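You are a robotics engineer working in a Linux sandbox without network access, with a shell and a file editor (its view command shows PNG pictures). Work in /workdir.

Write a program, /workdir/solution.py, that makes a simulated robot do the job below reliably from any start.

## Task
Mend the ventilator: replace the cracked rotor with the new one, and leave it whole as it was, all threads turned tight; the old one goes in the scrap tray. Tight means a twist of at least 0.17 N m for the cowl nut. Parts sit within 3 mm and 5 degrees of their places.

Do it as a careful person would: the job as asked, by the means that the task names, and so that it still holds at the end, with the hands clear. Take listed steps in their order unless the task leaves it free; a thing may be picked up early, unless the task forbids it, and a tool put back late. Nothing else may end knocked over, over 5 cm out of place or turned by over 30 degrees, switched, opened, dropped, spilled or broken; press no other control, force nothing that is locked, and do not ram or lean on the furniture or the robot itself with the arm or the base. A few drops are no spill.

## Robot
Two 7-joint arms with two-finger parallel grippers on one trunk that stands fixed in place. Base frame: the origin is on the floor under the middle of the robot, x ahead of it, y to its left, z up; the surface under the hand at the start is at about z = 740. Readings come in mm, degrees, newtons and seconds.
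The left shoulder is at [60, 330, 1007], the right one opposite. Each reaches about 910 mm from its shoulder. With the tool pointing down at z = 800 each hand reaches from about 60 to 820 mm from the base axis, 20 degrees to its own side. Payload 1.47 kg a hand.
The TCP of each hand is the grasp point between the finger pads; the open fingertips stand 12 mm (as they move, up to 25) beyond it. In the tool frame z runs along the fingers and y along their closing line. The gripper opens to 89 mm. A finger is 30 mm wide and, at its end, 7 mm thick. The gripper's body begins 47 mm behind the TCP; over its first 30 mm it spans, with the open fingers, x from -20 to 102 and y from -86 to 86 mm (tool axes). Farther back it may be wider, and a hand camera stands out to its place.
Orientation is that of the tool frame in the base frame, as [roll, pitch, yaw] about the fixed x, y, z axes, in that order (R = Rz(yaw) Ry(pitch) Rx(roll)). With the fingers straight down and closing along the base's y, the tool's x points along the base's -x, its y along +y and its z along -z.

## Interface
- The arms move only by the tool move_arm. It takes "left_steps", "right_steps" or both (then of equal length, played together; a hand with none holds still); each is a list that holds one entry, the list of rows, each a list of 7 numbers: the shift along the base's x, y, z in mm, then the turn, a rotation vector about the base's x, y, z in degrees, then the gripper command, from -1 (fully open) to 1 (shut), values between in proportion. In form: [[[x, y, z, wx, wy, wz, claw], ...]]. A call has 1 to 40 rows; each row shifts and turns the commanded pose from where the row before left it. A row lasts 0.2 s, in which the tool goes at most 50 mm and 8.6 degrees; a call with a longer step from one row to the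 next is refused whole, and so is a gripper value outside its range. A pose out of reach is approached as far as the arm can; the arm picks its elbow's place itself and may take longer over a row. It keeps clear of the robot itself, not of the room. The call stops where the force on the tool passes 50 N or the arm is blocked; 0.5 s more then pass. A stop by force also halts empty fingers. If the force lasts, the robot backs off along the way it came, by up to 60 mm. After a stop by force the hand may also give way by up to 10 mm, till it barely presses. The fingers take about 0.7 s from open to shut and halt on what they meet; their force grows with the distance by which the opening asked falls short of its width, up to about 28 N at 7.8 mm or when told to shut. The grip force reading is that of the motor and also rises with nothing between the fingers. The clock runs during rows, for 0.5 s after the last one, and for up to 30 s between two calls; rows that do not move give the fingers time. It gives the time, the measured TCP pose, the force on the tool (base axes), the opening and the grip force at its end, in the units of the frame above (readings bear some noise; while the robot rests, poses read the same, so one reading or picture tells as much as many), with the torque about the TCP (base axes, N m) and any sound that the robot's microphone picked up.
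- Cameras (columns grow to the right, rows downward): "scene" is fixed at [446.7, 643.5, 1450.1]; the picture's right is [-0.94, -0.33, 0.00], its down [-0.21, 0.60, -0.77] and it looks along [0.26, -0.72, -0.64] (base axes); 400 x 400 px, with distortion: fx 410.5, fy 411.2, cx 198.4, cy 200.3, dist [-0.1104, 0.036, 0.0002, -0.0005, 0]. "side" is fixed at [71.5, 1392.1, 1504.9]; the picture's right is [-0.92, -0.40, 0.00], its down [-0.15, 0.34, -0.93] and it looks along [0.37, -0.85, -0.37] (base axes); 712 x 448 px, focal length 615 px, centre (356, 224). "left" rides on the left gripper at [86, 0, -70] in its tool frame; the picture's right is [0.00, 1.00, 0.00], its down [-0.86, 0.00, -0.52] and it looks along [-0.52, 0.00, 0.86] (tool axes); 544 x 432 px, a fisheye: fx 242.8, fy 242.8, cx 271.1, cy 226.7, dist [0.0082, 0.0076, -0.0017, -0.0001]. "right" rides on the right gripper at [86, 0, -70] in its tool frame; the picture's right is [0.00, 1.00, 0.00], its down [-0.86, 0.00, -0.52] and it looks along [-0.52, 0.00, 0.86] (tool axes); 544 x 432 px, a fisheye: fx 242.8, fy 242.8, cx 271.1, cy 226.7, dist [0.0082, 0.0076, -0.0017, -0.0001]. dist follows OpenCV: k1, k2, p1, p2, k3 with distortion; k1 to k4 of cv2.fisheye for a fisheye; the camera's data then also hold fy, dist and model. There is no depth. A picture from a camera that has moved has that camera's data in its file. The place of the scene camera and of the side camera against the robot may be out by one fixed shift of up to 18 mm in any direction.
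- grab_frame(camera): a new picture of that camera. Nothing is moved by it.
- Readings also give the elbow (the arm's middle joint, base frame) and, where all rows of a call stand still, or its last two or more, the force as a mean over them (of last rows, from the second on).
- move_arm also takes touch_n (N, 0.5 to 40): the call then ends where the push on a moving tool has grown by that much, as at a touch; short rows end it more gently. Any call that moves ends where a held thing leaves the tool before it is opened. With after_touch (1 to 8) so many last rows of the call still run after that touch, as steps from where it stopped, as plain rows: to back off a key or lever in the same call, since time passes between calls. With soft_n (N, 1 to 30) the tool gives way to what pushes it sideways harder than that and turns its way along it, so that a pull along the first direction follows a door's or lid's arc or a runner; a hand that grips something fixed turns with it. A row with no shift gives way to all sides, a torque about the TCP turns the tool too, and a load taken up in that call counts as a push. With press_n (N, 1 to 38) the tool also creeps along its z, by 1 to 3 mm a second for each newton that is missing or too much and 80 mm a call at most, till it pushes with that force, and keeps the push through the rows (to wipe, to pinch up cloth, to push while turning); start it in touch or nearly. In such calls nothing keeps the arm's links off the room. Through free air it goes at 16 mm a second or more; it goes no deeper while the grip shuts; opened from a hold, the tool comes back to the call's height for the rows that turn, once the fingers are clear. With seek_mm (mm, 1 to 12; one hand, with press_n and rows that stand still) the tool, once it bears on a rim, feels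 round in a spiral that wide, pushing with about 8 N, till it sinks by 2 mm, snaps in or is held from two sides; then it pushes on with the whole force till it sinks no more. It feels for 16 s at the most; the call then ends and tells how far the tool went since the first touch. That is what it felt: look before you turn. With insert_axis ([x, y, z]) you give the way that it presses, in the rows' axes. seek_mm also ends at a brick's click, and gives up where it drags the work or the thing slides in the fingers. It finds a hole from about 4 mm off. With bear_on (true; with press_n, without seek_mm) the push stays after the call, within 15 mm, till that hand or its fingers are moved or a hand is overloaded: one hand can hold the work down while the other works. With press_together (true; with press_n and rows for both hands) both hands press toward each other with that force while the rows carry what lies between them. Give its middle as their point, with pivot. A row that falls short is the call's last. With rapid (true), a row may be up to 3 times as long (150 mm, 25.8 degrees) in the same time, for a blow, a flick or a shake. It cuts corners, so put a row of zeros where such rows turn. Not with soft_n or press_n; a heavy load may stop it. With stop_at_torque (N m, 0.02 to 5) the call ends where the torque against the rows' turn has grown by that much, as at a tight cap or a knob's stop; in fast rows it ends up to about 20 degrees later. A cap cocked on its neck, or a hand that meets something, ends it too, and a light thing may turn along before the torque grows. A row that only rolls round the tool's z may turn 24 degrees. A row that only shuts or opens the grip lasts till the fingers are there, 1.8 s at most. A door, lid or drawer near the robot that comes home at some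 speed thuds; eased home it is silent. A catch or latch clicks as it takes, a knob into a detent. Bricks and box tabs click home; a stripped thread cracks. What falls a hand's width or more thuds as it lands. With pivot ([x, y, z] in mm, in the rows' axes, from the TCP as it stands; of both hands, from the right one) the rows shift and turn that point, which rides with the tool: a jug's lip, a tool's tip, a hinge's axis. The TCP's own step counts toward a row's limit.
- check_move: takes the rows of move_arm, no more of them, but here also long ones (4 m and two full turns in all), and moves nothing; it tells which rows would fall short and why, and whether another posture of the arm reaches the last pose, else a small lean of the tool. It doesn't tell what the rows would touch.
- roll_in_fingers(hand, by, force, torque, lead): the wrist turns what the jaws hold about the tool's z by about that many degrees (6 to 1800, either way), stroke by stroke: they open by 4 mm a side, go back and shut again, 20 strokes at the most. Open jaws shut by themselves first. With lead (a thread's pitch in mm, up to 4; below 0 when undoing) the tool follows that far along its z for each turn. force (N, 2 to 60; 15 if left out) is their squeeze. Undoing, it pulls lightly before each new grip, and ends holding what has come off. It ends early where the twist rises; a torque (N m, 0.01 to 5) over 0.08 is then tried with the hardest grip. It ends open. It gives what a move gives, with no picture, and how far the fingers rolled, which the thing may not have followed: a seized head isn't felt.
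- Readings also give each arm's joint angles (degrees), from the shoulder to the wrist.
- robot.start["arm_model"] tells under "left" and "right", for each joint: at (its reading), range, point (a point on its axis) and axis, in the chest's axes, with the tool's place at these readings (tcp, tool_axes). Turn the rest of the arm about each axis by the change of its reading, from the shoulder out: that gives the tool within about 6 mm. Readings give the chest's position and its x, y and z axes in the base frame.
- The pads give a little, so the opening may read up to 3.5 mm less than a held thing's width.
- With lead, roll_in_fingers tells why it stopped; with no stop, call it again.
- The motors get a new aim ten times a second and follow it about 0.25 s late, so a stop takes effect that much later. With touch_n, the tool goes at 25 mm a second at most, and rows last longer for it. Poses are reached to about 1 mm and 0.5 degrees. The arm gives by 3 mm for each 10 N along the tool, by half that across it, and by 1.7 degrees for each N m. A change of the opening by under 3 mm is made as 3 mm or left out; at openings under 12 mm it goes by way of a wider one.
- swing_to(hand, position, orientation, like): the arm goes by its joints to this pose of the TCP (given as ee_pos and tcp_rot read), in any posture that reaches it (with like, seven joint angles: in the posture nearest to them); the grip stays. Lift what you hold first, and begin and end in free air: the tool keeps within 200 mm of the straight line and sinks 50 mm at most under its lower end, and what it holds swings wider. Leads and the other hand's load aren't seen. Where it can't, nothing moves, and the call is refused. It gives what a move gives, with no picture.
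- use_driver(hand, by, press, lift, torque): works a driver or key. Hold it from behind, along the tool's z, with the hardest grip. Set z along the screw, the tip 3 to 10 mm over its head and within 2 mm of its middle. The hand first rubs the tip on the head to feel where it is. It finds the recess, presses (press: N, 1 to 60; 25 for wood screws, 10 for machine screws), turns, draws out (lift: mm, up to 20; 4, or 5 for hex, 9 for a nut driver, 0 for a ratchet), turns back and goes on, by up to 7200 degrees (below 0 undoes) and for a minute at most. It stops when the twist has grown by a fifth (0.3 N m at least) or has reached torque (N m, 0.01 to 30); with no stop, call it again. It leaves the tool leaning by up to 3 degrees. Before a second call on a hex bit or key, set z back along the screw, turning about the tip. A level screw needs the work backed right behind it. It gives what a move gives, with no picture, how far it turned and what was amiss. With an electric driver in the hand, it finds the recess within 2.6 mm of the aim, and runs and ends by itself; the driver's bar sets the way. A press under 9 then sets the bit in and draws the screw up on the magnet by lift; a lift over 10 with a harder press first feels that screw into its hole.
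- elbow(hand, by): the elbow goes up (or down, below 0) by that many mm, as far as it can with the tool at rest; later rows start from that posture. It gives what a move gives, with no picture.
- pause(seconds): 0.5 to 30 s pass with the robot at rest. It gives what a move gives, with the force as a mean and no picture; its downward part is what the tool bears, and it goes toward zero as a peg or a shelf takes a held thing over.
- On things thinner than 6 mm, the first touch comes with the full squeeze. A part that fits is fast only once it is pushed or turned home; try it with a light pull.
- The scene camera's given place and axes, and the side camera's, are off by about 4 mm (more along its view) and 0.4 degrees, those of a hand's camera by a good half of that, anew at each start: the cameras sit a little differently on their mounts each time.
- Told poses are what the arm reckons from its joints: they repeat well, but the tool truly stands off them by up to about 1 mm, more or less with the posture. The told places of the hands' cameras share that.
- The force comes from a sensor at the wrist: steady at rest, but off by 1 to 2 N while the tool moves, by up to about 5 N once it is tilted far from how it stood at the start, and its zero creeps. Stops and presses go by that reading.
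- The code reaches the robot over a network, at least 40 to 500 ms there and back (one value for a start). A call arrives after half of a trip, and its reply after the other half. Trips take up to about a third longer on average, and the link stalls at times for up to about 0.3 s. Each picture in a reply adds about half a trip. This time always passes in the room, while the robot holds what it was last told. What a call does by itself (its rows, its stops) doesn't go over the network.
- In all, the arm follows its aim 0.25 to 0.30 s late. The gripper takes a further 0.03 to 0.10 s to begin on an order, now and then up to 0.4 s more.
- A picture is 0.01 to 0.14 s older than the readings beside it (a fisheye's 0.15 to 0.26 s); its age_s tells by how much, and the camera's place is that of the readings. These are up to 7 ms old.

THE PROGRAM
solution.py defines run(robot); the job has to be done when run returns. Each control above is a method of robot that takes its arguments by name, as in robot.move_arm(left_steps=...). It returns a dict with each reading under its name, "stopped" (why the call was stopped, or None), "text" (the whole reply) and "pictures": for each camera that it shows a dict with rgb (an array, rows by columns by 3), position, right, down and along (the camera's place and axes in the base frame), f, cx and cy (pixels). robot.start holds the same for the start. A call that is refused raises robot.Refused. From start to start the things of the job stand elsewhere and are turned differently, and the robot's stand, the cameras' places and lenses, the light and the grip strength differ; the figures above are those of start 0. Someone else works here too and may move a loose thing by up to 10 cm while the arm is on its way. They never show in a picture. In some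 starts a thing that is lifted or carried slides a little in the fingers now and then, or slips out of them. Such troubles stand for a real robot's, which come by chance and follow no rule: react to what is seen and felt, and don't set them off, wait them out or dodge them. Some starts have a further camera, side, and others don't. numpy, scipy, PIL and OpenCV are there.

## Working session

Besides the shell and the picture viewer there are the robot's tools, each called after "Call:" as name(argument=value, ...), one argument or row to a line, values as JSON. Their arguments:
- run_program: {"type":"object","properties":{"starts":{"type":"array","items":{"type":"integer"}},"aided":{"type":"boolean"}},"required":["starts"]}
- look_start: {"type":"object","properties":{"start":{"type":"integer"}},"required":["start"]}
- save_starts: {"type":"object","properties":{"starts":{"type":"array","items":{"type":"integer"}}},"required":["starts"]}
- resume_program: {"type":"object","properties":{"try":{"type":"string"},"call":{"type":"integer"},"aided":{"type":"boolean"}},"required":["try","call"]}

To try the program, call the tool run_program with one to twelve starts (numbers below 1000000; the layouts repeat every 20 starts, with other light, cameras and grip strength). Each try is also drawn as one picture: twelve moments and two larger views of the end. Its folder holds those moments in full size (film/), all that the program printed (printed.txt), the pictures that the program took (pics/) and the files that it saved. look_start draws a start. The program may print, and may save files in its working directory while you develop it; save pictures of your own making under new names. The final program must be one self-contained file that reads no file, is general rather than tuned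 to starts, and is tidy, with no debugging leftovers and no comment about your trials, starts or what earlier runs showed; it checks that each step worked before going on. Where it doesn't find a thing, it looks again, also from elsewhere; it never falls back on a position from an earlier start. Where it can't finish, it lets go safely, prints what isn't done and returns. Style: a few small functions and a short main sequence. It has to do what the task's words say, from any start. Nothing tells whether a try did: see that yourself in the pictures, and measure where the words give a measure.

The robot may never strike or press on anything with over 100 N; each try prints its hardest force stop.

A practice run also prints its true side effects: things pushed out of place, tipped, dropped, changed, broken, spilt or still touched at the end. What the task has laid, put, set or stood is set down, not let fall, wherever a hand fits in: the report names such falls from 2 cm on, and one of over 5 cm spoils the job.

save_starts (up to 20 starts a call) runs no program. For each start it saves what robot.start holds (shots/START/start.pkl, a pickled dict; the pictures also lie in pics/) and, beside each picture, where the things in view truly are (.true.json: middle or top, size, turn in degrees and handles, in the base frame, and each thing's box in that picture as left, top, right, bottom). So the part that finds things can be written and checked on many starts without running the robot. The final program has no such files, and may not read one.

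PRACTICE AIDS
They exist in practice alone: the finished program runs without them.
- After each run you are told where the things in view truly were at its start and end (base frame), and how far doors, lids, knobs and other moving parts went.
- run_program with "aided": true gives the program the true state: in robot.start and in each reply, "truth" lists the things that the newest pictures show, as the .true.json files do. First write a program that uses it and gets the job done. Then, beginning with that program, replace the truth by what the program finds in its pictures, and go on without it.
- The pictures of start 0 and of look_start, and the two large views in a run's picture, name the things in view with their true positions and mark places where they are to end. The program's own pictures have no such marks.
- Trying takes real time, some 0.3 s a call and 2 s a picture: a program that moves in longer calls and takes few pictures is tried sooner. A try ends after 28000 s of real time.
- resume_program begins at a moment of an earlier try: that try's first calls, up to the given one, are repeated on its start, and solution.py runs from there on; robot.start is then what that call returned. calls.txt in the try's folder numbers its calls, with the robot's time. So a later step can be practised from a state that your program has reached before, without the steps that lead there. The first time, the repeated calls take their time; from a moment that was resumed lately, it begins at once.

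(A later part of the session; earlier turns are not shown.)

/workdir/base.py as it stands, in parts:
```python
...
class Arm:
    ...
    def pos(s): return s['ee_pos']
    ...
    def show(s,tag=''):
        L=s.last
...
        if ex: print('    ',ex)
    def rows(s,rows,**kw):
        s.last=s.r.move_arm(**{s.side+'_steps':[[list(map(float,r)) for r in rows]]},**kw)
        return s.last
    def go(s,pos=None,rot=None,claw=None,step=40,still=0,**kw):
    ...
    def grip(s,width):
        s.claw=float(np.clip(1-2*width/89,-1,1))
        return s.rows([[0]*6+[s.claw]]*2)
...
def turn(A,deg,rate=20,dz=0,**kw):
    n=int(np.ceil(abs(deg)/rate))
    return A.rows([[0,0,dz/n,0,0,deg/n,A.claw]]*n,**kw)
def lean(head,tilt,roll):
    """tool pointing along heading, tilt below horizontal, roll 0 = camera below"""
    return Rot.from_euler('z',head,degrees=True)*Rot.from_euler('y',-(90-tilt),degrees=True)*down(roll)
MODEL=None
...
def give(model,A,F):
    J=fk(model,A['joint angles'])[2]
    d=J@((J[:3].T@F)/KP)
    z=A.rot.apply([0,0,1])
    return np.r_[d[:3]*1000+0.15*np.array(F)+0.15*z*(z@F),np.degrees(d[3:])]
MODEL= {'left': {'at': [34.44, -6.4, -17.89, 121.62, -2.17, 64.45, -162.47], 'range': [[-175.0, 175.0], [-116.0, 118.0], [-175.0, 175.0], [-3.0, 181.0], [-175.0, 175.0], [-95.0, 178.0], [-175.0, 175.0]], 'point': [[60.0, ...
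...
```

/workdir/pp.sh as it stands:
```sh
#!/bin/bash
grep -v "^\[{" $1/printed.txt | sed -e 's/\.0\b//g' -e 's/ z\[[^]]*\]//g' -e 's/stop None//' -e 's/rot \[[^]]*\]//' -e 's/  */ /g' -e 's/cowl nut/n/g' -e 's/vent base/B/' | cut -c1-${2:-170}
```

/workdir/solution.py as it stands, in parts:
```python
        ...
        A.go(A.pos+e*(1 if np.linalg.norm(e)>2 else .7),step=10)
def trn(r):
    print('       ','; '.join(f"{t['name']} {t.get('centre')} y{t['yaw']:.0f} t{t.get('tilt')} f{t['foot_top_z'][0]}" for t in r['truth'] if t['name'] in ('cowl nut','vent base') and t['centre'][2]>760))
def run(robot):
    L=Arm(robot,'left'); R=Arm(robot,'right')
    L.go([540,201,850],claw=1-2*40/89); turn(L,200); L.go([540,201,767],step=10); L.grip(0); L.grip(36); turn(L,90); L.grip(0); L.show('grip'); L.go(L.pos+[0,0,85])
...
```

```bash
cd /workdir && ./pp.sh runs/017_start0 150| head -52
```

```text
grip t 569 pos [540. 199.8 766.6] F [-0.1 0.1 0. ] T [-0.01 0. 0. ] w 23.9 gf 28.2 
 B [626, 41, 771] y-101 t0 f740; n [639, 104, 830] y-164 t0 f823
touch 4 t 580.5 pos [642.8 104.3 829.5] F [-0.2 0. 0.7] T [-0.01 -0.03 -0.02] w 23.9 gf 27.8 stopped in row 15 (left hand): the force on the tool chan
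 B [626, 41, 771] y-101 t0 f740; n [643, 104, 810] y-164 t0 f803
touch 3 t 589.9 pos [641.7 104.1 829.7] F [-0.1 0. 0.6] T [-0.02 -0.02 -0.01] w 23.9 gf 27.9 stopped in row 16 (left hand): the force on the tool chan
 B [626, 41, 771] y-101 t0 f740; n [642, 104, 810] y-164 t0 f803
touch 2 t 599.3 pos [640.6 103.8 829.6] F [-0.5 0.3 0.7] T [-0.02 -0.03 -0.01] w 23.9 gf 28 stopped in row 16 (left hand): the force on the tool chang
 B [626, 41, 771] y-101 t0 f740; n [640, 104, 810] y-164 t0 f803
touch 1 t 608.8 pos [639.4 103.6 828. ] F [-0.4 0.1 0.1] T [-0.03 -0.05 0. ] w 23.9 gf 28.2 stopped in row 18 (left hand): the force on the tool chang
 B [627, 41, 771] y-101 t0 f740; n [639, 104, 809] y-164 t0 f802
touch 0 t 618.9 pos [638.1 103.9 828.1] F [-0.4 0.3 0.2] T [-0.03 -0.05 0.01] w 23.7 gf 28.2 stopped in row 20 (left hand): the force on the tool chan
 B [626, 41, 771] y-101 t0 f740; n [638, 104, 809] y-165 t0 f802
push t 620.7 pos [638. 103.9 828.1] F [-0.5 -0.3 3. ] T [0. 0. 0.02] w 23.7 gf 27.7 
 B [626, 41, 771] y-101 t0 f740; n [638, 104, 809] y-165 t0 f802
turn t 622.1 pos [637.3 103.9 827.9] F [-2.2 0.9 3.8] T [0.02 0.02 0.01] w 23.7 gf 28.2 
 B [626, 42, 771] y-101 t0 f740; n [638, 105, 809] y135 t0 f802
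turn t 623.5 pos [637.7 104.4 827.4] F [-1.4 1.1 3.9] T [-0.03 0.05 0.01] w 23.7 gf 28.3 
 B [626, 42, 771] y-101 t0 f740; n [638, 105, 809] y75 t0 f802
turn t 624.9 pos [638.2 104.5 827.4] F [0.2 0.9 3.7] T [0.02 0.01 0.01] w 23.7 gf 27.5 
 B [626, 41, 771] y-101 t0 f740; n [638, 104, 809] y15 t0 f801
turn t 626.3 pos [638.7 104.5 827.2] F [0.5 0.7 4.5] T [0.02 0.1 0.01] w 23.7 gf 27.7 
 B [626, 41, 771] y-101 t0 f740; n [638, 104, 809] y-45 t0 f801
turn t 627.7 pos [638.7 104. 827. ] F [ 1.4 -0.9 4.1] T [0.07 0.06 0.01] w 23.7 gf 27.4 
 B [626, 41, 771] y-101 t0 f740; n [638, 104, 809] y-105 t0 f801
relax t 629.5 pos [638.3 104. 827. ] F [1.6 0.8 2.7] T [ 0. -0.04 0.02] w 23.7 gf 27.9 
 B [626, 41, 771] y-101 t0 f740; n [638, 104, 809] y-105 t0 f801
pull t 631.1 pos [638.4 103.1 827. ] F [-0.3 0.8 -2. ] T [-0.01 -0.05 -0.03] w 23.7 gf 28 
 B [626, 41, 772] y-101 t0 f740; n [638, 103, 809] y-105 t0 f801
relax t 632.7 pos [638.3 103.5 827. ] F [-1.1 0.5 1.8] T [-0.01 -0.01 0. ] w 23.7 gf 28.3 
 B [626, 41, 771] y-101 t0 f740; n [638, 104, 809] y-105 t0 f801
turn t 646.5 pos [638. 104.3 826. ] F [-0.3 0.5 0. ] T [ 0. -0.01 -0.03] w 23.7 gf 27.8 
 B [625, 42, 772] y-101 t0 f740; n [638, 104, 808] y-45 t0 f801
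turn t 660.3 pos [638.4 104.7 826.2] F [-0.6 -0.3 0.1] T [ 0.02 -0.02 -0.03] w 23.7 gf 28.1 
 B [625, 42, 771] y-102 t0 f740; n [638, 105, 807] y15 t0 f799
turn t 674.1 pos [638.2 104.7 826.1] F [0. 0.2 0. ] T [-0.02 0.01 -0.02] w 23.9 gf 28.3 
 B [624, 42, 772] y-102 t0 f740; n [637, 105, 806] y75 t0 f799
turn t 688.9 pos [637.8 104.6 826.5] F [-0.1 0.2 -0.8] T [ 0.12 -0.03 -0.03] w 23.9 gf 28.5 
 B [618, 44, 772] y-103 t0 f740; n [632, 106, 807] y139 t0 f799
turn t 705.3 pos [637.9 104.6 826.7] F [ 0.1 0.2 -0.7] T [ 0.12 0. -0.01] w 23.7 gf 27.9 
 B [621, 44, 772] y-110 t0 f740; n [643, 104, 806] y-141 t0 f798
turn t 719.4 pos [638.5 104.7 825.9] F [ 0. 0.9 -0.1] T [-0.02 0. -0.03] w 23.7 gf 28.4 
 B [618, 45, 771] y-110 t0 f740; n [640, 105, 804] y-79 t0 f796
turn t 733 pos [638.1 104.6 826.2] F [-0.1 0.5 0.4] T [0.02 0.05 0.01] w 23.7 gf 27.7 
 B [675, 157, 771] y55 t0 f740; n [638, 105, 803] y-19 t0 f796
turn t 745.9 pos [638.1 104.5 826.6] F [-0.5 0.5 0.3] T [ 0.08 -0.01 -0.02] w 23.7 gf 27.9 
 B [608, 161, 771] y117 t0 f740; n [637, 105, 803] y41 t0 f796
slow t 747.1 pos [637.6 104.1 826.6] F [-1. 0.1 0.1] T [-0.02 0.01 0.06] w 23.7 gf 27.5 
 B [611, 163, 771] y113 t0 f740; n [637, 104, 803] y37 t0 f796
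slow t 748.4 pos [638.1 104.3 826.6] F [-0.7 -0.3 0.1] T [0.05 0.02 0.07] w 23.7 gf 27.7 
 B [616, 165, 771] y110 t0 f740; n [637, 105, 803] y33 t0 f796
slow t 749.6 pos [637.9 104.3 826.6] F [-0.8 -0.5 -0.1] T [0.15 0.02 0.09] w 23.7 gf 28.2 
 B [620, 166, 771] y106 t0 f740; n [637, 105, 803] y29 t0 f796
```

```bash
cd /workdir && grep " 660\.\| 646\." runs/017_start0/calls.txt; python3 - <<'EOF'
s=open('base.py').read()
s=s.replace("""    def rows(s,rows,**kw):
""","""    def rows(s,rows,**kw):
        rows=np.array(rows,float); rows[:,:6]=np.diff(np.cumsum(rows[:,:6],0).round(1),axis=0,prepend=0).round(1)
""")
s+='''
def trn(r):
    print('       ','; '.join(f"{t['name']} {t.get('centre')} y{t['yaw']:.0f} t{t.get('tilt')} f{t['foot_top_z'][0]}" for t in r['truth'] if t['name'] in ('cowl nut','vent base') and t['centre'][2]>760))
'''
open('base.py','w').write(s)
EOF
cat base.py > solution.py; cat >> solution.py <<'EOF'
def run(robot):
    L=Arm(robot,'left'); R=Arm(robot,'right')
    c=np.array([625,42.,796]); head=20; u=np.array([np.cos(np.radians(head)),np.sin(np.radians(head)),0])
    rot=lean(head,40,0); p=c-u*68-rot.apply([15,0,24.5])
    R.go(p-u*60+[0,0,60],rot,claw=1); R.go(p+[0,0,10],step=10); R.go(p-[0,0,5],step=1,touch_n=2); R.show('touch'); print(p)
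    d=give(MODEL['right'],R,np.array([0,0,-3.])); R.rows([[*d,1]]*6+[[0,0,0,0,0,0,1]]*2); R.show('press')
    L.grip(36); L.go(L.pos+[0,0,-1])
    for k in range(4):
        L.grip(36); turn(L,300,rate=23); L.grip(0); turn(L,-300,rate=8.4,dz=-.8); L.show('turn'); trn(L.last)
    L.grip(36); turn(L,240,rate=23); L.go([*L.pos[:2],823.5]); L.grip(0); L.show()
    turn(L,-40)
    for k in range(40):
        turn(L,-3,rate=1); L.show('slow'); trn(L.last)
EOF
```

```text
348 646.5 s move_arm
352 660.3 s move_arm
```

```bash
cd /workdir && cat solution.py && cat geo.py && cat pp.sh && ls runs
```

```text
import numpy as np, cv2, pickle
np.set_printoptions(suppress=True,precision=2,linewidth=200)
from scipy.spatial.transform import Rotation as Rot

def down(yaw):
    return Rot.from_euler('xyz',[180,0,180+yaw],degrees=True)

class Arm:
    def __init__(s, robot, side):
        s.r=robot; s.side=side; s.last=robot.start; s.claw=1-2*robot.start[side+'_gripper_width']/89
        s.claw=float(np.clip(s.claw,-1,1))
        if robot.start[side+'_gripper_force']>8: s.claw=1.0
    def __getitem__(s,k): return np.array(s.last[s.side+'_'+k],float)
    @property
    def pos(s): return s['ee_pos']
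    @property
    def rot(s): return Rot.from_euler('xyz',s['tcp_rot'],degrees=True)
    def show(s,tag=''):
        L=s.last
        print(tag,'t',L['clock'],'pos',s.pos,'rot',s['tcp_rot'],'F',s['wrist_force'],'T',s['wrist_torque'],'w',s['gripper_width'],'gf',s['gripper_force'],(L['stopped'] or '')[:90])
        ex=[l for l in L['text'].split('\n') if not l.startswith(('left','right','clock','chest','stopped in row'))]
        if ex: print('    ',ex)
    def rows(s,rows,**kw):
        rows=np.array(rows,float); rows[:,:6]=np.diff(np.cumsum(rows[:,:6],0).round(1),axis=0,prepend=0).round(1)
        s.last=s.r.move_arm(**{s.side+'_steps':[[list(map(float,r)) for r in rows]]},**kw)
        return s.last
    def go(s,pos=None,rot=None,claw=None,step=40,still=0,**kw):
        if claw is not None: s.claw=claw
        d=np.zeros(3) if pos is None else np.array(pos,float)-s.pos
        w=np.zeros(3) if rot is None else (rot*s.rot.inv()).as_rotvec(degrees=True)
        n=int(max(1,np.ceil(np.linalg.norm(d)/step),np.ceil(np.linalg.norm(w)/8)))
        rows=[[*(d/n),*(w/n),s.claw]]*n+[[0]*6+[s.claw]]*still
        for i in range(0,len(rows),40):
            s.rows(rows[i:i+40],**kw)
            if s.last['stopped']: break
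        return s.last
    def grip(s,width):
        s.claw=float(np.clip(1-2*width/89,-1,1))
        return s.rows([[0]*6+[s.claw]]*2)
    def snap(s,name,cam=None):
        cam=cam or s.side
        r=s.r.grab_frame(camera=cam)
        pickle.dump((r,{k:v for k,v in s.last.items() if k!='pictures'}),open(name+'.pkl','wb'))
        return r
def things(rep,name):
    T=rep['truth']
    T=T['things'] if isinstance(T,dict) and 'things' in T else T
    return [t for t in T if t['name']==name]
def tr(rep,*names):
    print('       ','; '.join(f"{t['name']} {t.get('centre')} y{t['yaw']:.0f} t{t.get('tilt')} z{t.get('foot_top_z')}" for t in rep['truth'] if t['name'] in names or not names))
def turn(A,deg,rate=20,dz=0,**kw):
    n=int(np.ceil(abs(deg)/rate))
    return A.rows([[0,0,dz/n,0,0,deg/n,A.claw]]*n,**kw)
def lean(head,tilt,roll):
    """tool pointing along heading, tilt below horizontal, roll 0 = camera below"""
    return Rot.from_euler('z',head,degrees=True)*Rot.from_euler('y',-(90-tilt),degrees=True)*down(roll)
MODEL=None
def fk(model,q):
    M=np.eye(3); t=np.zeros(3); P=[];A=[]
    for qi,q0,p,a in zip(q,model['at'],model['point'],model['axis']):
        p=np.array(p);a=np.array(a);P.append(M@p+t);A.append(M@a)
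        S=Rot.from_rotvec(a*np.radians(qi-q0)).as_matrix()
        t=t+M@(p-S@p); M=M@S
    tcp=M@np.array(model['tcp'])+t
    P=np.array(P);A=np.array(A)
    return tcp,M,np.vstack([np.cross(A,tcp-P).T/1000,A.T])
KP=np.array([1500,1500,1000,1000,1000,800,800.])
def give(model,A,F):
    J=fk(model,A['joint angles'])[2]
    d=J@((J[:3].T@F)/KP)
    z=A.rot.apply([0,0,1])
    return np.r_[d[:3]*1000+0.15*np.array(F)+0.15*z*(z@F),np.degrees(d[3:])]
MODEL= {'left': {'at': [34.44, -6.4, -17.89, 121.62, -2.17, 64.45, -162.47], 'range': [[-175.0, 175.0], [-116.0, 118.0], [-175.0, 175.0], [-3.0, 181.0], [-175.0, 175.0], [-95.0, 178.0], [-175.0, 175.0]], 'point': [[60.0, 330.0, 0.0], [60.0, 330.0, 0.0], [33.1, 348.5, 291.2], [83.1, 333.7, 296.7], [410.5, 233.0, 219.2], [410.5, 233.0, 219.2], [483.0, 210.0, 122.2]], 'axis': [[0.0, 0.0, -1.0], [0.5655, 0.8248, 0.0], [0.092, -0.063, -0.9938], [0.2864, 0.9575, -0.0342], [-0.8603, 0.2728, 0.4306], [0.3022, 0.9533, -0.0001], [-0.0007, 0.0003, 1.0]], 'slides': [False, False, False, False, False, False, False], 'tcp': [483.1, 210.0, -27.6], 'tool_axes': [[-1.0, 0.0011, -0.0007], [0.0011, 1.0, -0.0003], [0.0007, -0.0003, -1.0]]}, 'right': {'at': [98.53, -38.25, -70.76, 114.36, -36.22, 82.04, -141.72], 'range': [[-175.0, 175.0], [-116.0, 118.0], [-175.0, 175.0], [-3.0, 181.0], [-175.0, 175.0], [-95.0, 178.0], [-175.0, 175.0]], 'point': [[60.0, -330.0, 0.0], [60.0, -330.0, 0.0], [86.9, -509.4, 230.1], [133.9, -488.6, 240.8], [435.4, -309.2, 255.5], [435.4, -309.2, 255.5], [495.2, -262.1, 158.5]], 'axis': [[0.0, 0.0, 1.0], [-0.989, -0.1482, 0.0], [0.0918, -0.6122, 0.7854], [-0.4358, 0.6845, 0.5845], [0.7778, 0.6131, -0.1381], [-0.6192, 0.7853, -0.001], [0.001, -0.0005, -1.0]], 'slides': [False, False, False, False, False, False, False], 'tcp':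 [495.3, -262.2, 8.7], 'tool_axes': [[-1.0, 0.0004, -0.001], [0.0004, 1.0, -0.0005], [0.001, -0.0005, -1.0]]}}
def exact(A,p,tol=0.35,n=4):
    for k in range(n):
        e=np.array(p)-A.pos
        if np.linalg.norm(e[:2])<tol and abs(e[2])<1: break
        A.go(A.pos+e*(1 if np.linalg.norm(e)>2 else .7),step=10)

def trn(r):
    print('       ','; '.join(f"{t['name']} {t.get('centre')} y{t['yaw']:.0f} t{t.get('tilt')} f{t['foot_top_z'][0]}" for t in r['truth'] if t['name'] in ('cowl nut','vent base') and t['centre'][2]>760))
def run(robot):
    L=Arm(robot,'left'); R=Arm(robot,'right')
    c=np.array([625,42.,796]); head=20; u=np.array([np.cos(np.radians(head)),np.sin(np.radians(head)),0])
    rot=lean(head,40,0); p=c-u*68-rot.apply([15,0,24.5])
    R.go(p-u*60+[0,0,60],rot,claw=1); R.go(p+[0,0,10],step=10); R.go(p-[0,0,5],step=1,touch_n=2); R.show('touch'); print(p)
    d=give(MODEL['right'],R,np.array([0,0,-3.])); R.rows([[*d,1]]*6+[[0,0,0,0,0,0,1]]*2); R.show('press')
    L.grip(36); L.go(L.pos+[0,0,-1])
    for k in range(4):
        L.grip(36); turn(L,300,rate=23); L.grip(0); turn(L,-300,rate=8.4,dz=-.8); L.show('turn'); trn(L.last)
    L.grip(36); turn(L,240,rate=23); L.go([*L.pos[:2],823.5]); L.grip(0); L.show()
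    turn(L,-40)
    for k in range(40):
        turn(L,-3,rate=1); L.show('slow'); trn(L.last)
import numpy as np, cv2, pickle
np.set_printoptions(suppress=True,precision=2,linewidth=200)
def project(p,X):
    X=np.asarray(X,float); R=np.array([p['right'],p['down'],p['along']],float)
    c=(X-np.array(p['position']))@R.T
    x,y,z=c[...,0],c[...,1],c[...,2]
    d=p.get('dist')
    if p.get('model')=='fisheye':
        r=np.hypot(x,y); th=np.arctan2(r,z); t2=th*th
        s=th*(1+t2*(d[0]+t2*(d[1]+t2*(d[2]+t2*d[3]))))/np.maximum(r,1e-9)
        a,b=x*s,y*s
    else:
        a,b=x/z,y/z
        if d is not None:
            r2=a*a+b*b; k=1+r2*(d[0]+r2*(d[1]+r2*d[4]))
            a,b=a*k+2*d[2]*a*b+d[3]*(r2+2*a*a),b*k+d[2]*(r2+2*b*b)+2*d[3]*a*b
    return np.stack([p['f']*a+p['cx'],p.get('fy',p['f'])*b+p['cy']],-1)
def rect(p,o,ex,ey,nx,ny):
    i,j=np.meshgrid(np.arange(nx),np.arange(ny))
    uv=project(p,np.array(o)+i[...,None]*np.array(ex)+j[...,None]*np.array(ey)).astype(np.float32)
    return cv2.remap(p['rgb'],uv[...,0],uv[...,1],cv2.INTER_CUBIC)
#!/bin/bash
grep -v "^\[{" $1/printed.txt | sed -e 's/\.0\b//g' -e 's/ z\[[^]]*\]//g' -e 's/stop None//' -e 's/rot \[[^]]*\]//' -e 's/  */ /g' -e 's/cowl nut/n/g' -e 's/vent base/B/' | cut -c1-${2:-170}
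002_start0
003_start0
004_start0
005_start0
006_start0
007_start0
008_start7
009_start0
010_start0
011_start0
012_start0
013_start0
014_start0
014_start14
015_start0
015_start10
015_start14
016_start0
017_start0
```

Call:
resume_program(
  try="017_start0",
  call=352,
  aided=true,
)

```text
start 0: the program ran to its end; ended at 799 s after 67 calls; force stops 0; side effects: rv cowl is still touched; rv nut is still touched; picture: runs/018_start0/film.png
truly, at the start (base frame, mm): vent base middle [623.0, 43.0, 771.0], turned -109.0 degrees; fly screen middle [623.0, 43.0, 768.0], turned -109.0 degrees; vent cowl middle [623.0, 43.0, 795.0], turned -109.0 degrees; rotor middle [576.0, -215.0, 751.0], turned 24.0 degrees; cowl nut middle [644.0, 104.0, 803.0], turned -109.0 degrees; cowl nut middle [602.0, -18.0, 803.0], turned -109.0 degrees; scrap top [745.0, -210.0, 744.0], turned -90.0 degrees; scrap tray middle [745.0, -210.0, 757.0], turned -90.0 degrees; vent leaflet middle [894.0, 150.0, 873.0], turned -96.0 degrees
truly, at the end (base frame, mm): vent base middle [626.0, 42.0, 772.0], turned -102.0 degrees; fly screen middle [626.0, 40.0, 770.0], turned -102.0 degrees; vent cowl middle [626.0, 42.0, 795.0], turned -102.0 degrees; cowl nut middle [481.0, 201.0, 747.0], turned -167.0 degrees; cowl nut middle [639.0, 104.0, 804.0], turned 19.0 degrees; cracked rotor middle [499.0, -80.0, 751.0], turned 26.0 degrees; scrap top [745.0, -210.0, 744.0], turned -90.0 degrees; vent leaflet middle [894.0, 150.0, 873.0], turned -96.0 degrees; scrap tray middle [745.0, -210.0, 757.0], turned -90.0 degrees
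    vent base [626.0, 42.0, 772.0] y-102 t0 f740.0; cowl nut [639.0, 104.0, 804.0] y52 t0 f797.0
slow t 785.0 pos [639.1 105.  823.1] rot [-179.8    0.1  -79.7] F [2.  1.7 0.1] T [-0.02  0.    0.02] w 23.7 gf 28.0 
        vent base [626.0, 42.0, 772.0] y-102 t0 f740.0; cowl nut [639.0, 104.0, 804.0] y49 t0 f797.0
slow t 786.5 pos [639.1 105.  823.1] rot [-179.8    0.2  -82.9] F [ 2.4  1.5 -0.1] T [0.   0.03 0.01] w 23.7 gf 27.9 
        vent base [626.0, 42.0, 772.0] y-102 t0 f740.0; cowl nut [639.0, 104.0, 804.0] y45 t0 f797.0
slow t 788.0 pos [639.2 105.  823.1] rot [-179.8    0.2  -85.9] F [2.  1.6 0.1] T [ 0.   -0.02  0.02] w 23.7 gf 28.4 
        vent base [626.0, 42.0, 772.0] y-102 t0 f740.0; cowl nut [639.0, 104.0, 804.0] y43 t0 f797.0
slow t 789.4 pos [639.2 105.  823.1] rot [-179.8    0.2  -88.7] F [2.  1.7 0. ] T [0.01 0.   0.03] w 23.7 gf 27.9 
        vent base [626.0, 42.0, 772.0] y-102 t0 f740.0; cowl nut [639.0, 104.0, 804.0] y40 t0 f797.0
slow t 790.7 pos [639.2 105.  823. ] rot [-179.8    0.2  -92. ] F [1.7 1.9 0. ] T [0.   0.   0.02] w 23.7 gf 28.5 
        vent base [626.0, 42.0, 772.0] y-102 t0 f740.0; cowl nut [639.0, 104.0, 804.0] y36 t0 f797.0
slow t 792.1 pos [639.5 104.9 822.8] rot [-179.8    0.2  -95. ] F [1.7 2.1 0. ] T [-0.01  0.03  0.02] w 23.7 gf 28.2 
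        vent base [626.0, 42.0, 772.0] y-102 t0 f740.0; cowl nut [639.0, 104.0, 804.0] y33 t0 f797.0
slow t 793.5 pos [639.5 104.9 822.8] rot [-179.8    0.3  -97.6] F [1.5 2.1 0. ] T [-0.02  0.    0.02] w 23.7 gf 27.2 
        vent base [626.0, 42.0, 772.0] y-102 t0 f740.0; cowl nut [639.0, 104.0, 804.0] y31 t0 f797.0
slow t 794.9 pos [639.6 104.9 822.8] rot [-179.8    0.3 -100.9] F [1.8 2.1 0. ] T [-0.03 -0.01  0.02] w 23.7 gf 27.6 
        vent base [626.0, 42.0, 772.0] y-102 t0 f740.0; cowl nut [639.0, 104.0, 804.0] y28 t0 f797.0
slow t 796.4 pos [639.6 104.9 822.8] rot [-179.8    0.3 -103.7] F [2.  2.  0.1] T [-0.02 -0.03  0.02] w 23.7 gf 28.1 
        vent base [626.0, 42.0, 772.0] y-102 t0 f740.0; cowl nut [639.0, 104.0, 804.0] y25 t0 f796.0
slow t 797.7 pos [639.6 104.8 822.8] rot [-179.9    0.4 -106.7] F [2.2 1.8 0.1] T [ 0.01 -0.03  0.02] w 23.7 gf 28.3 
        vent base [626.0, 42.0, 772.0] y-102 t0 f740.0; cowl nut [639.0, 104.0, 804.0] y22 t0 f796.0
slow t 799.1 pos [639.7 104.8 822.8] rot [-179.9    0.4 -110. ] F [2.3 1.8 0.1] T [-0.01 -0.03  0.01] w 23.7 gf 27.6 
        vent base [626.0, 42.0, 772.0] y-102 t0 f740.0; cowl nut [639.0, 104.0, 804.0] y19 t0 f796.0
```

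```bash
cd /workdir && ./pp.sh runs/018_start0 150 | head -24; tail -5 runs/018_start0/calls.txt; cat runs/017_start0/*.py 2>/dev/null | tail -30; ls runs/017_start0
```

```text
touch t 670.4 pos [552.4 16.1 822.1] F [ 1.2 -0.6 1.8] T [0.05 0.24 0.09] w 0 gf 22.2 stopped in row 14 (right hand): the force on the tool changed by
[552.53 15.62 823.24]
press t 672.9 pos [552.3 15.9 821.3] F [ 0.3 -0.7 15.7] T [0.04 0.2 0.05] w 0 gf 22.2 
turn t 689.4 pos [637.6 103.8 825. ] F [-1.7 -2. 1.9] T [ 0.05 -0.03 0.26] w 23.9 gf 28.2 
 B [625, 41, 771] y-102 t0 f740; n [638, 104, 807] y-68 t0 f799
turn t 704.7 pos [637.3 104.7 823.4] F [-4. 0.2 3. ] T [0.02 0.01 0.02] w 23.7 gf 27.9 
 B [625, 42, 771] y-102 t0 f740; n [638, 105, 806] y-2 t0 f798
turn t 719.5 pos [637.8 104.9 823.1] F [-0.1 0.7 2.5] T [0.08 0. 0.23] w 23.9 gf 28 
 B [625, 42, 771] y-102 t0 f740; n [638, 105, 805] y114 t0 f798
turn t 734 pos [637.7 105.1 822.5] F [-1.2 1.2 2.8] T [-0.02 0.03 0.02] w 23.7 gf 28 
 B [625, 42, 771] y-102 t0 f740; n [638, 105, 804] y178 t0 f797
 t 741.6 pos [638.2 104.2 823.5] F [ 0.3 0.4 -0.1] T [-0.03 0.03 -0.02] w 23.7 gf 27.7 
slow t 744.2 pos [638.3 104.5 823.4] F [-0.6 2.5 0. ] T [0. 0.03 0.02] w 23.7 gf 28.1 
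 B [626, 42, 771] y-102 t0 f740; n [639, 105, 804] y135 t0 f797
slow t 745.6 pos [638.3 104.5 823.4] F [-0.7 2.4 0. ] T [ 0.02 -0.01 0.02] w 23.7 gf 28.3 
 B [626, 42, 771] y-102 t0 f740; n [639, 105, 804] y132 t0 f797
slow t 747.1 pos [638.2 104.4 823.2] F [-0.5 2.6 0. ] T [-0.03 0.01 0.02] w 23.7 gf 28 
 B [626, 42, 771] y-102 t0 f740; n [639, 105, 804] y129 t0 f797
slow t 748.5 pos [638.3 104.3 823.2] F [-0.9 2.5 -0.1] T [0. 0.01 0.01] w 23.7 gf 28 
 B [626, 42, 771] y-102 t0 f740; n [639, 105, 804] y126 t0 f797
slow t 749.8 pos [638.3 104.3 823.2] F [-1.1 2.5 -0.1] T [-0.01 0. 0.01] w 23.7 gf 27.6 
 B [626, 42, 771] y-102 t0 f740; n [639, 104, 804] y123 t0 f797
slow t 751.2 pos [638.4 104.4 823.1] F [-0.9 2.5 0.2] T [0. 0.01 0.02] w 23.7 gf 27.7 
 B [626, 42, 771] y-102 t0 f740; n [639, 104, 804] y120 t0 f797
415 793.5 s move_arm
416 794.9 s move_arm
417 796.4 s move_arm
418 797.7 s move_arm
419 799.1 s move_arm
MODEL= {'left': {'at': [34.44, -6.4, -17.89, 121.62, -2.17, 64.45, -162.47], 'range': [[-175.0, 175.0], [-116.0, 118.0], [-175.0, 175.0], [-3.0, 181.0], [-175.0, 175.0], [-95.0, 178.0], [-175.0, 175.0]], 'point': [[60.0, 330.0, 0.0], [60.0, 330.0, 0.0], [33.1, 348.5, 291.2], [83.1, 333.7, 296.7], [410.5, 233.0, 219.2], [410.5, 233.0, 219.2], [483.0, 210.0, 122.2]], 'axis': [[0.0, 0.0, -1.0], [0.5655, 0.8248, 0.0], [0.092, -0.063, -0.9938], [0.2864, 0.9575, -0.0342], [-0.8603, 0.2728, 0.4306], [0.3022, 0.9533, -0.0001], [-0.0007, 0.0003, 1.0]], 'slides': [False, False, False, False, False, False, False], 'tcp': [483.1, 210.0, -27.6], 'tool_axes': [[-1.0, 0.0011, -0.0007], [0.0011, 1.0, -0.0003], [0.0007, -0.0003, -1.0]]}, 'right': {'at': [98.53, -38.25, -70.76, 114.36, -36.22, 82.04, -141.72], 'range': [[-175.0, 175.0], [-116.0, 118.0], [-175.0, 175.0], [-3.0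, 181.0], [-175.0, 175.0], [-95.0, 178.0], [-175.0, 175.0]], 'point': [[60.0, -330.0, 0.0], [60.0, -330.0, 0.0], [86.9, -509.4, 230.1], [133.9, -488.6, 240.8], [435.4, -309.2, 255.5], [435.4, -309.2, 255.5], [495.2, -262.1, 158.5]], 'axis': [[0.0, 0.0, 1.0], [-0.989, -0.1482, 0.0], [0.0918, -0.6122, 0.7854], [-0.4358, 0.6845, 0.5845], [0.7778, 0.6131, -0.1381], [-0.6192, 0.7853, -0.001], [0.001, -0.0005, -1.0]], 'slides': [False, False, False, False, False, False, False], 'tcp': [495.3, -262.2, 8.7], 'tool_axes': [[-1.0, 0.0004, -0.001], [0.0004, 1.0, -0.0005], [0.001, -0.0005, -1.0]]}}
def exact(A,p,tol=0.35,n=4):
    for k in range(n):
        e=np.array(p)-A.pos
        if np.linalg.norm(e[:2])<tol and abs(e[2])<1: break
        A.go(A.pos+e*(1 if np.linalg.norm(e)>2 else .7),step=10)
def trn(r):
    print('       ','; '.join(f"{t['name']} {t.get('centre')} y{t['yaw']:.0f} t{t.get('tilt')} f{t['foot_top_z'][0]}" for t in r['truth'] if t['name'] in ('cowl nut','vent base') and t['centre'][2]>760))
def run(robot):
    L=Arm(robot,'left'); R=Arm(robot,'right')
    L.go([540,201,850],claw=1-2*40/89); turn(L,200); L.go([540,201,767],step=10); L.grip(0); L.grip(36); turn(L,90); L.grip(0); L.show('grip'); L.go(L.pos+[0,0,85])
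    s=np.array([626,41.3])+64*np.array([np.cos(np.radians(79)),np.sin(np.radians(79))])
    L.go([*s,850]); trn(L.snap('a'))
    for dx in (4,3,2,1,0):
        exact(L,[s[0]+dx,s[1],834])
        L.go([*L.pos[:2],822],step=.4,touch_n=2); L.show('touch %.1f'%dx);  trn(L.last)
        if dx: L.go([*L.pos[:2],834],step=2)
    d=give(MODEL['left'],L,np.array([0,0,-1.]))
    L.rows([[*d,1]]*3+[[0,0,0,0,0,0,1]]*2); L.show('push'); trn(L.last)
    for k in range(5):
        turn(L,-60,dz=-1/6); L.show('turn'); trn(L.last)
    L.rows([[*-d,1]]*3+[[0,0,0,0,0,0,1]]*2); L.show('relax'); trn(L.last)
    L.rows([[*-d,1]]*2+[[0,0,0,0,0,0,1]]*2); L.show('pull'); trn(L.last)
    L.rows([[*d,1]]*2+[[0,0,0,0,0,0,1]]*2); L.show('relax'); trn(L.last)
    for k in range(8):
        L.grip(36); turn(L,300,rate=24); L.grip(0); turn(L,-300,rate=10,dz=-.7,stop_at_torque=.1); L.show('turn'); trn(L.last)
        if L.last['stopped']: print(L.last['stopped'])
        if L.last['stopped'] and k>4: break
    for k in range(6):
        turn(L,-4,rate=2); L.show('slow'); trn(L.last)
a.pkl
calls.txt
film
film.png
pics
printed.txt
solution.py
```

```bash
cd /workdir && ./pp.sh runs/017_start0 170 | tail -52; sed -n 348,358p runs/017_start0/calls.txt
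```

```text
touch 2 t 599.3 pos [640.6 103.8 829.6] F [-0.5 0.3 0.7] T [-0.02 -0.03 -0.01] w 23.9 gf 28 stopped in row 16 (left hand): the force on the tool changed by as much as was
 B [626, 41, 771] y-101 t0 f740; n [640, 104, 810] y-164 t0 f803
touch 1 t 608.8 pos [639.4 103.6 828. ] F [-0.4 0.1 0.1] T [-0.03 -0.05 0. ] w 23.9 gf 28.2 stopped in row 18 (left hand): the force on the tool changed by as much as was
 B [627, 41, 771] y-101 t0 f740; n [639, 104, 809] y-164 t0 f802
touch 0 t 618.9 pos [638.1 103.9 828.1] F [-0.4 0.3 0.2] T [-0.03 -0.05 0.01] w 23.7 gf 28.2 stopped in row 20 (left hand): the force on the tool changed by as much as wa
 B [626, 41, 771] y-101 t0 f740; n [638, 104, 809] y-165 t0 f802
push t 620.7 pos [638. 103.9 828.1] F [-0.5 -0.3 3. ] T [0. 0. 0.02] w 23.7 gf 27.7 
 B [626, 41, 771] y-101 t0 f740; n [638, 104, 809] y-165 t0 f802
turn t 622.1 pos [637.3 103.9 827.9] F [-2.2 0.9 3.8] T [0.02 0.02 0.01] w 23.7 gf 28.2 
 B [626, 42, 771] y-101 t0 f740; n [638, 105, 809] y135 t0 f802
turn t 623.5 pos [637.7 104.4 827.4] F [-1.4 1.1 3.9] T [-0.03 0.05 0.01] w 23.7 gf 28.3 
 B [626, 42, 771] y-101 t0 f740; n [638, 105, 809] y75 t0 f802
turn t 624.9 pos [638.2 104.5 827.4] F [0.2 0.9 3.7] T [0.02 0.01 0.01] w 23.7 gf 27.5 
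 B [626, 41, 771] y-101 t0 f740; n [638, 104, 809] y15 t0 f801
turn t 626.3 pos [638.7 104.5 827.2] F [0.5 0.7 4.5] T [0.02 0.1 0.01] w 23.7 gf 27.7 
 B [626, 41, 771] y-101 t0 f740; n [638, 104, 809] y-45 t0 f801
turn t 627.7 pos [638.7 104. 827. ] F [ 1.4 -0.9 4.1] T [0.07 0.06 0.01] w 23.7 gf 27.4 
 B [626, 41, 771] y-101 t0 f740; n [638, 104, 809] y-105 t0 f801
relax t 629.5 pos [638.3 104. 827. ] F [1.6 0.8 2.7] T [ 0. -0.04 0.02] w 23.7 gf 27.9 
 B [626, 41, 771] y-101 t0 f740; n [638, 104, 809] y-105 t0 f801
pull t 631.1 pos [638.4 103.1 827. ] F [-0.3 0.8 -2. ] T [-0.01 -0.05 -0.03] w 23.7 gf 28 
 B [626, 41, 772] y-101 t0 f740; n [638, 103, 809] y-105 t0 f801
relax t 632.7 pos [638.3 103.5 827. ] F [-1.1 0.5 1.8] T [-0.01 -0.01 0. ] w 23.7 gf 28.3 
 B [626, 41, 771] y-101 t0 f740; n [638, 104, 809] y-105 t0 f801
turn t 646.5 pos [638. 104.3 826. ] F [-0.3 0.5 0. ] T [ 0. -0.01 -0.03] w 23.7 gf 27.8 
 B [625, 42, 772] y-101 t0 f740; n [638, 104, 808] y-45 t0 f801
turn t 660.3 pos [638.4 104.7 826.2] F [-0.6 -0.3 0.1] T [ 0.02 -0.02 -0.03] w 23.7 gf 28.1 
 B [625, 42, 771] y-102 t0 f740; n [638, 105, 807] y15 t0 f799
turn t 674.1 pos [638.2 104.7 826.1] F [0. 0.2 0. ] T [-0.02 0.01 -0.02] w 23.9 gf 28.3 
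 B [624, 42, 772] y-102 t0 f740; n [637, 105, 806] y75 t0 f799
turn t 688.9 pos [637.8 104.6 826.5] F [-0.1 0.2 -0.8] T [ 0.12 -0.03 -0.03] w 23.9 gf 28.5 
 B [618, 44, 772] y-103 t0 f740; n [632, 106, 807] y139 t0 f799
turn t 705.3 pos [637.9 104.6 826.7] F [ 0.1 0.2 -0.7] T [ 0.12 0. -0.01] w 23.7 gf 27.9 
 B [621, 44, 772] y-110 t0 f740; n [643, 104, 806] y-141 t0 f798
turn t 719.4 pos [638.5 104.7 825.9] F [ 0. 0.9 -0.1] T [-0.02 0. -0.03] w 23.7 gf 28.4 
 B [618, 45, 771] y-110 t0 f740; n [640, 105, 804] y-79 t0 f796
turn t 733 pos [638.1 104.6 826.2] F [-0.1 0.5 0.4] T [0.02 0.05 0.01] w 23.7 gf 27.7 
 B [675, 157, 771] y55 t0 f740; n [638, 105, 803] y-19 t0 f796
turn t 745.9 pos [638.1 104.5 826.6] F [-0.5 0.5 0.3] T [ 0.08 -0.01 -0.02] w 23.7 gf 27.9 
 B [608, 161, 771] y117 t0 f740; n [637, 105, 803] y41 t0 f796
slow t 747.1 pos [637.6 104.1 826.6] F [-1. 0.1 0.1] T [-0.02 0.01 0.06] w 23.7 gf 27.5 
 B [611, 163, 771] y113 t0 f740; n [637, 104, 803] y37 t0 f796
slow t 748.4 pos [638.1 104.3 826.6] F [-0.7 -0.3 0.1] T [0.05 0.02 0.07] w 23.7 gf 27.7 
 B [616, 165, 771] y110 t0 f740; n [637, 105, 803] y33 t0 f796
slow t 749.6 pos [637.9 104.3 826.6] F [-0.8 -0.5 -0.1] T [0.15 0.02 0.09] w 23.7 gf 28.2 
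 B [620, 166, 771] y106 t0 f740; n [637, 105, 803] y29 t0 f796
slow t 750.7 pos [637.7 104.1 826.6] F [-0.7 -0.3 0. ] T [-0.01 0.03 0.08] w 23.7 gf 28 
 B [624, 167, 771] y102 t0 f740; n [637, 105, 803] y25 t0 f796
slow t 751.9 pos [637.9 104. 826.6] F [-0.3 0. 0.1] T [-0.04 0.07 0.04] w 23.7 gf 27.8 
 B [629, 168, 771] y98 t0 f740; n [637, 104, 803] y21 t0 f796
slow t 753.1 pos [637.6 104. 826.6] F [-0.6 0. 0.1] T [0.03 0.06 0.11] w 23.7 gf 28.1 
 B [633, 168, 771] y94 t0 f740; n [637, 104, 803] y17 t0 f796
348 646.5 s move_arm
349 648.7 s move_arm
350 652.1 s move_arm
351 653.5 s move_arm
352 660.3 s move_arm
353 661.7 s move_arm
354 665.1 s move_arm
355 666.5 s move_arm
356 674.1 s move_arm
357 676.4 s move_arm
358 679.9 s move_arm
```

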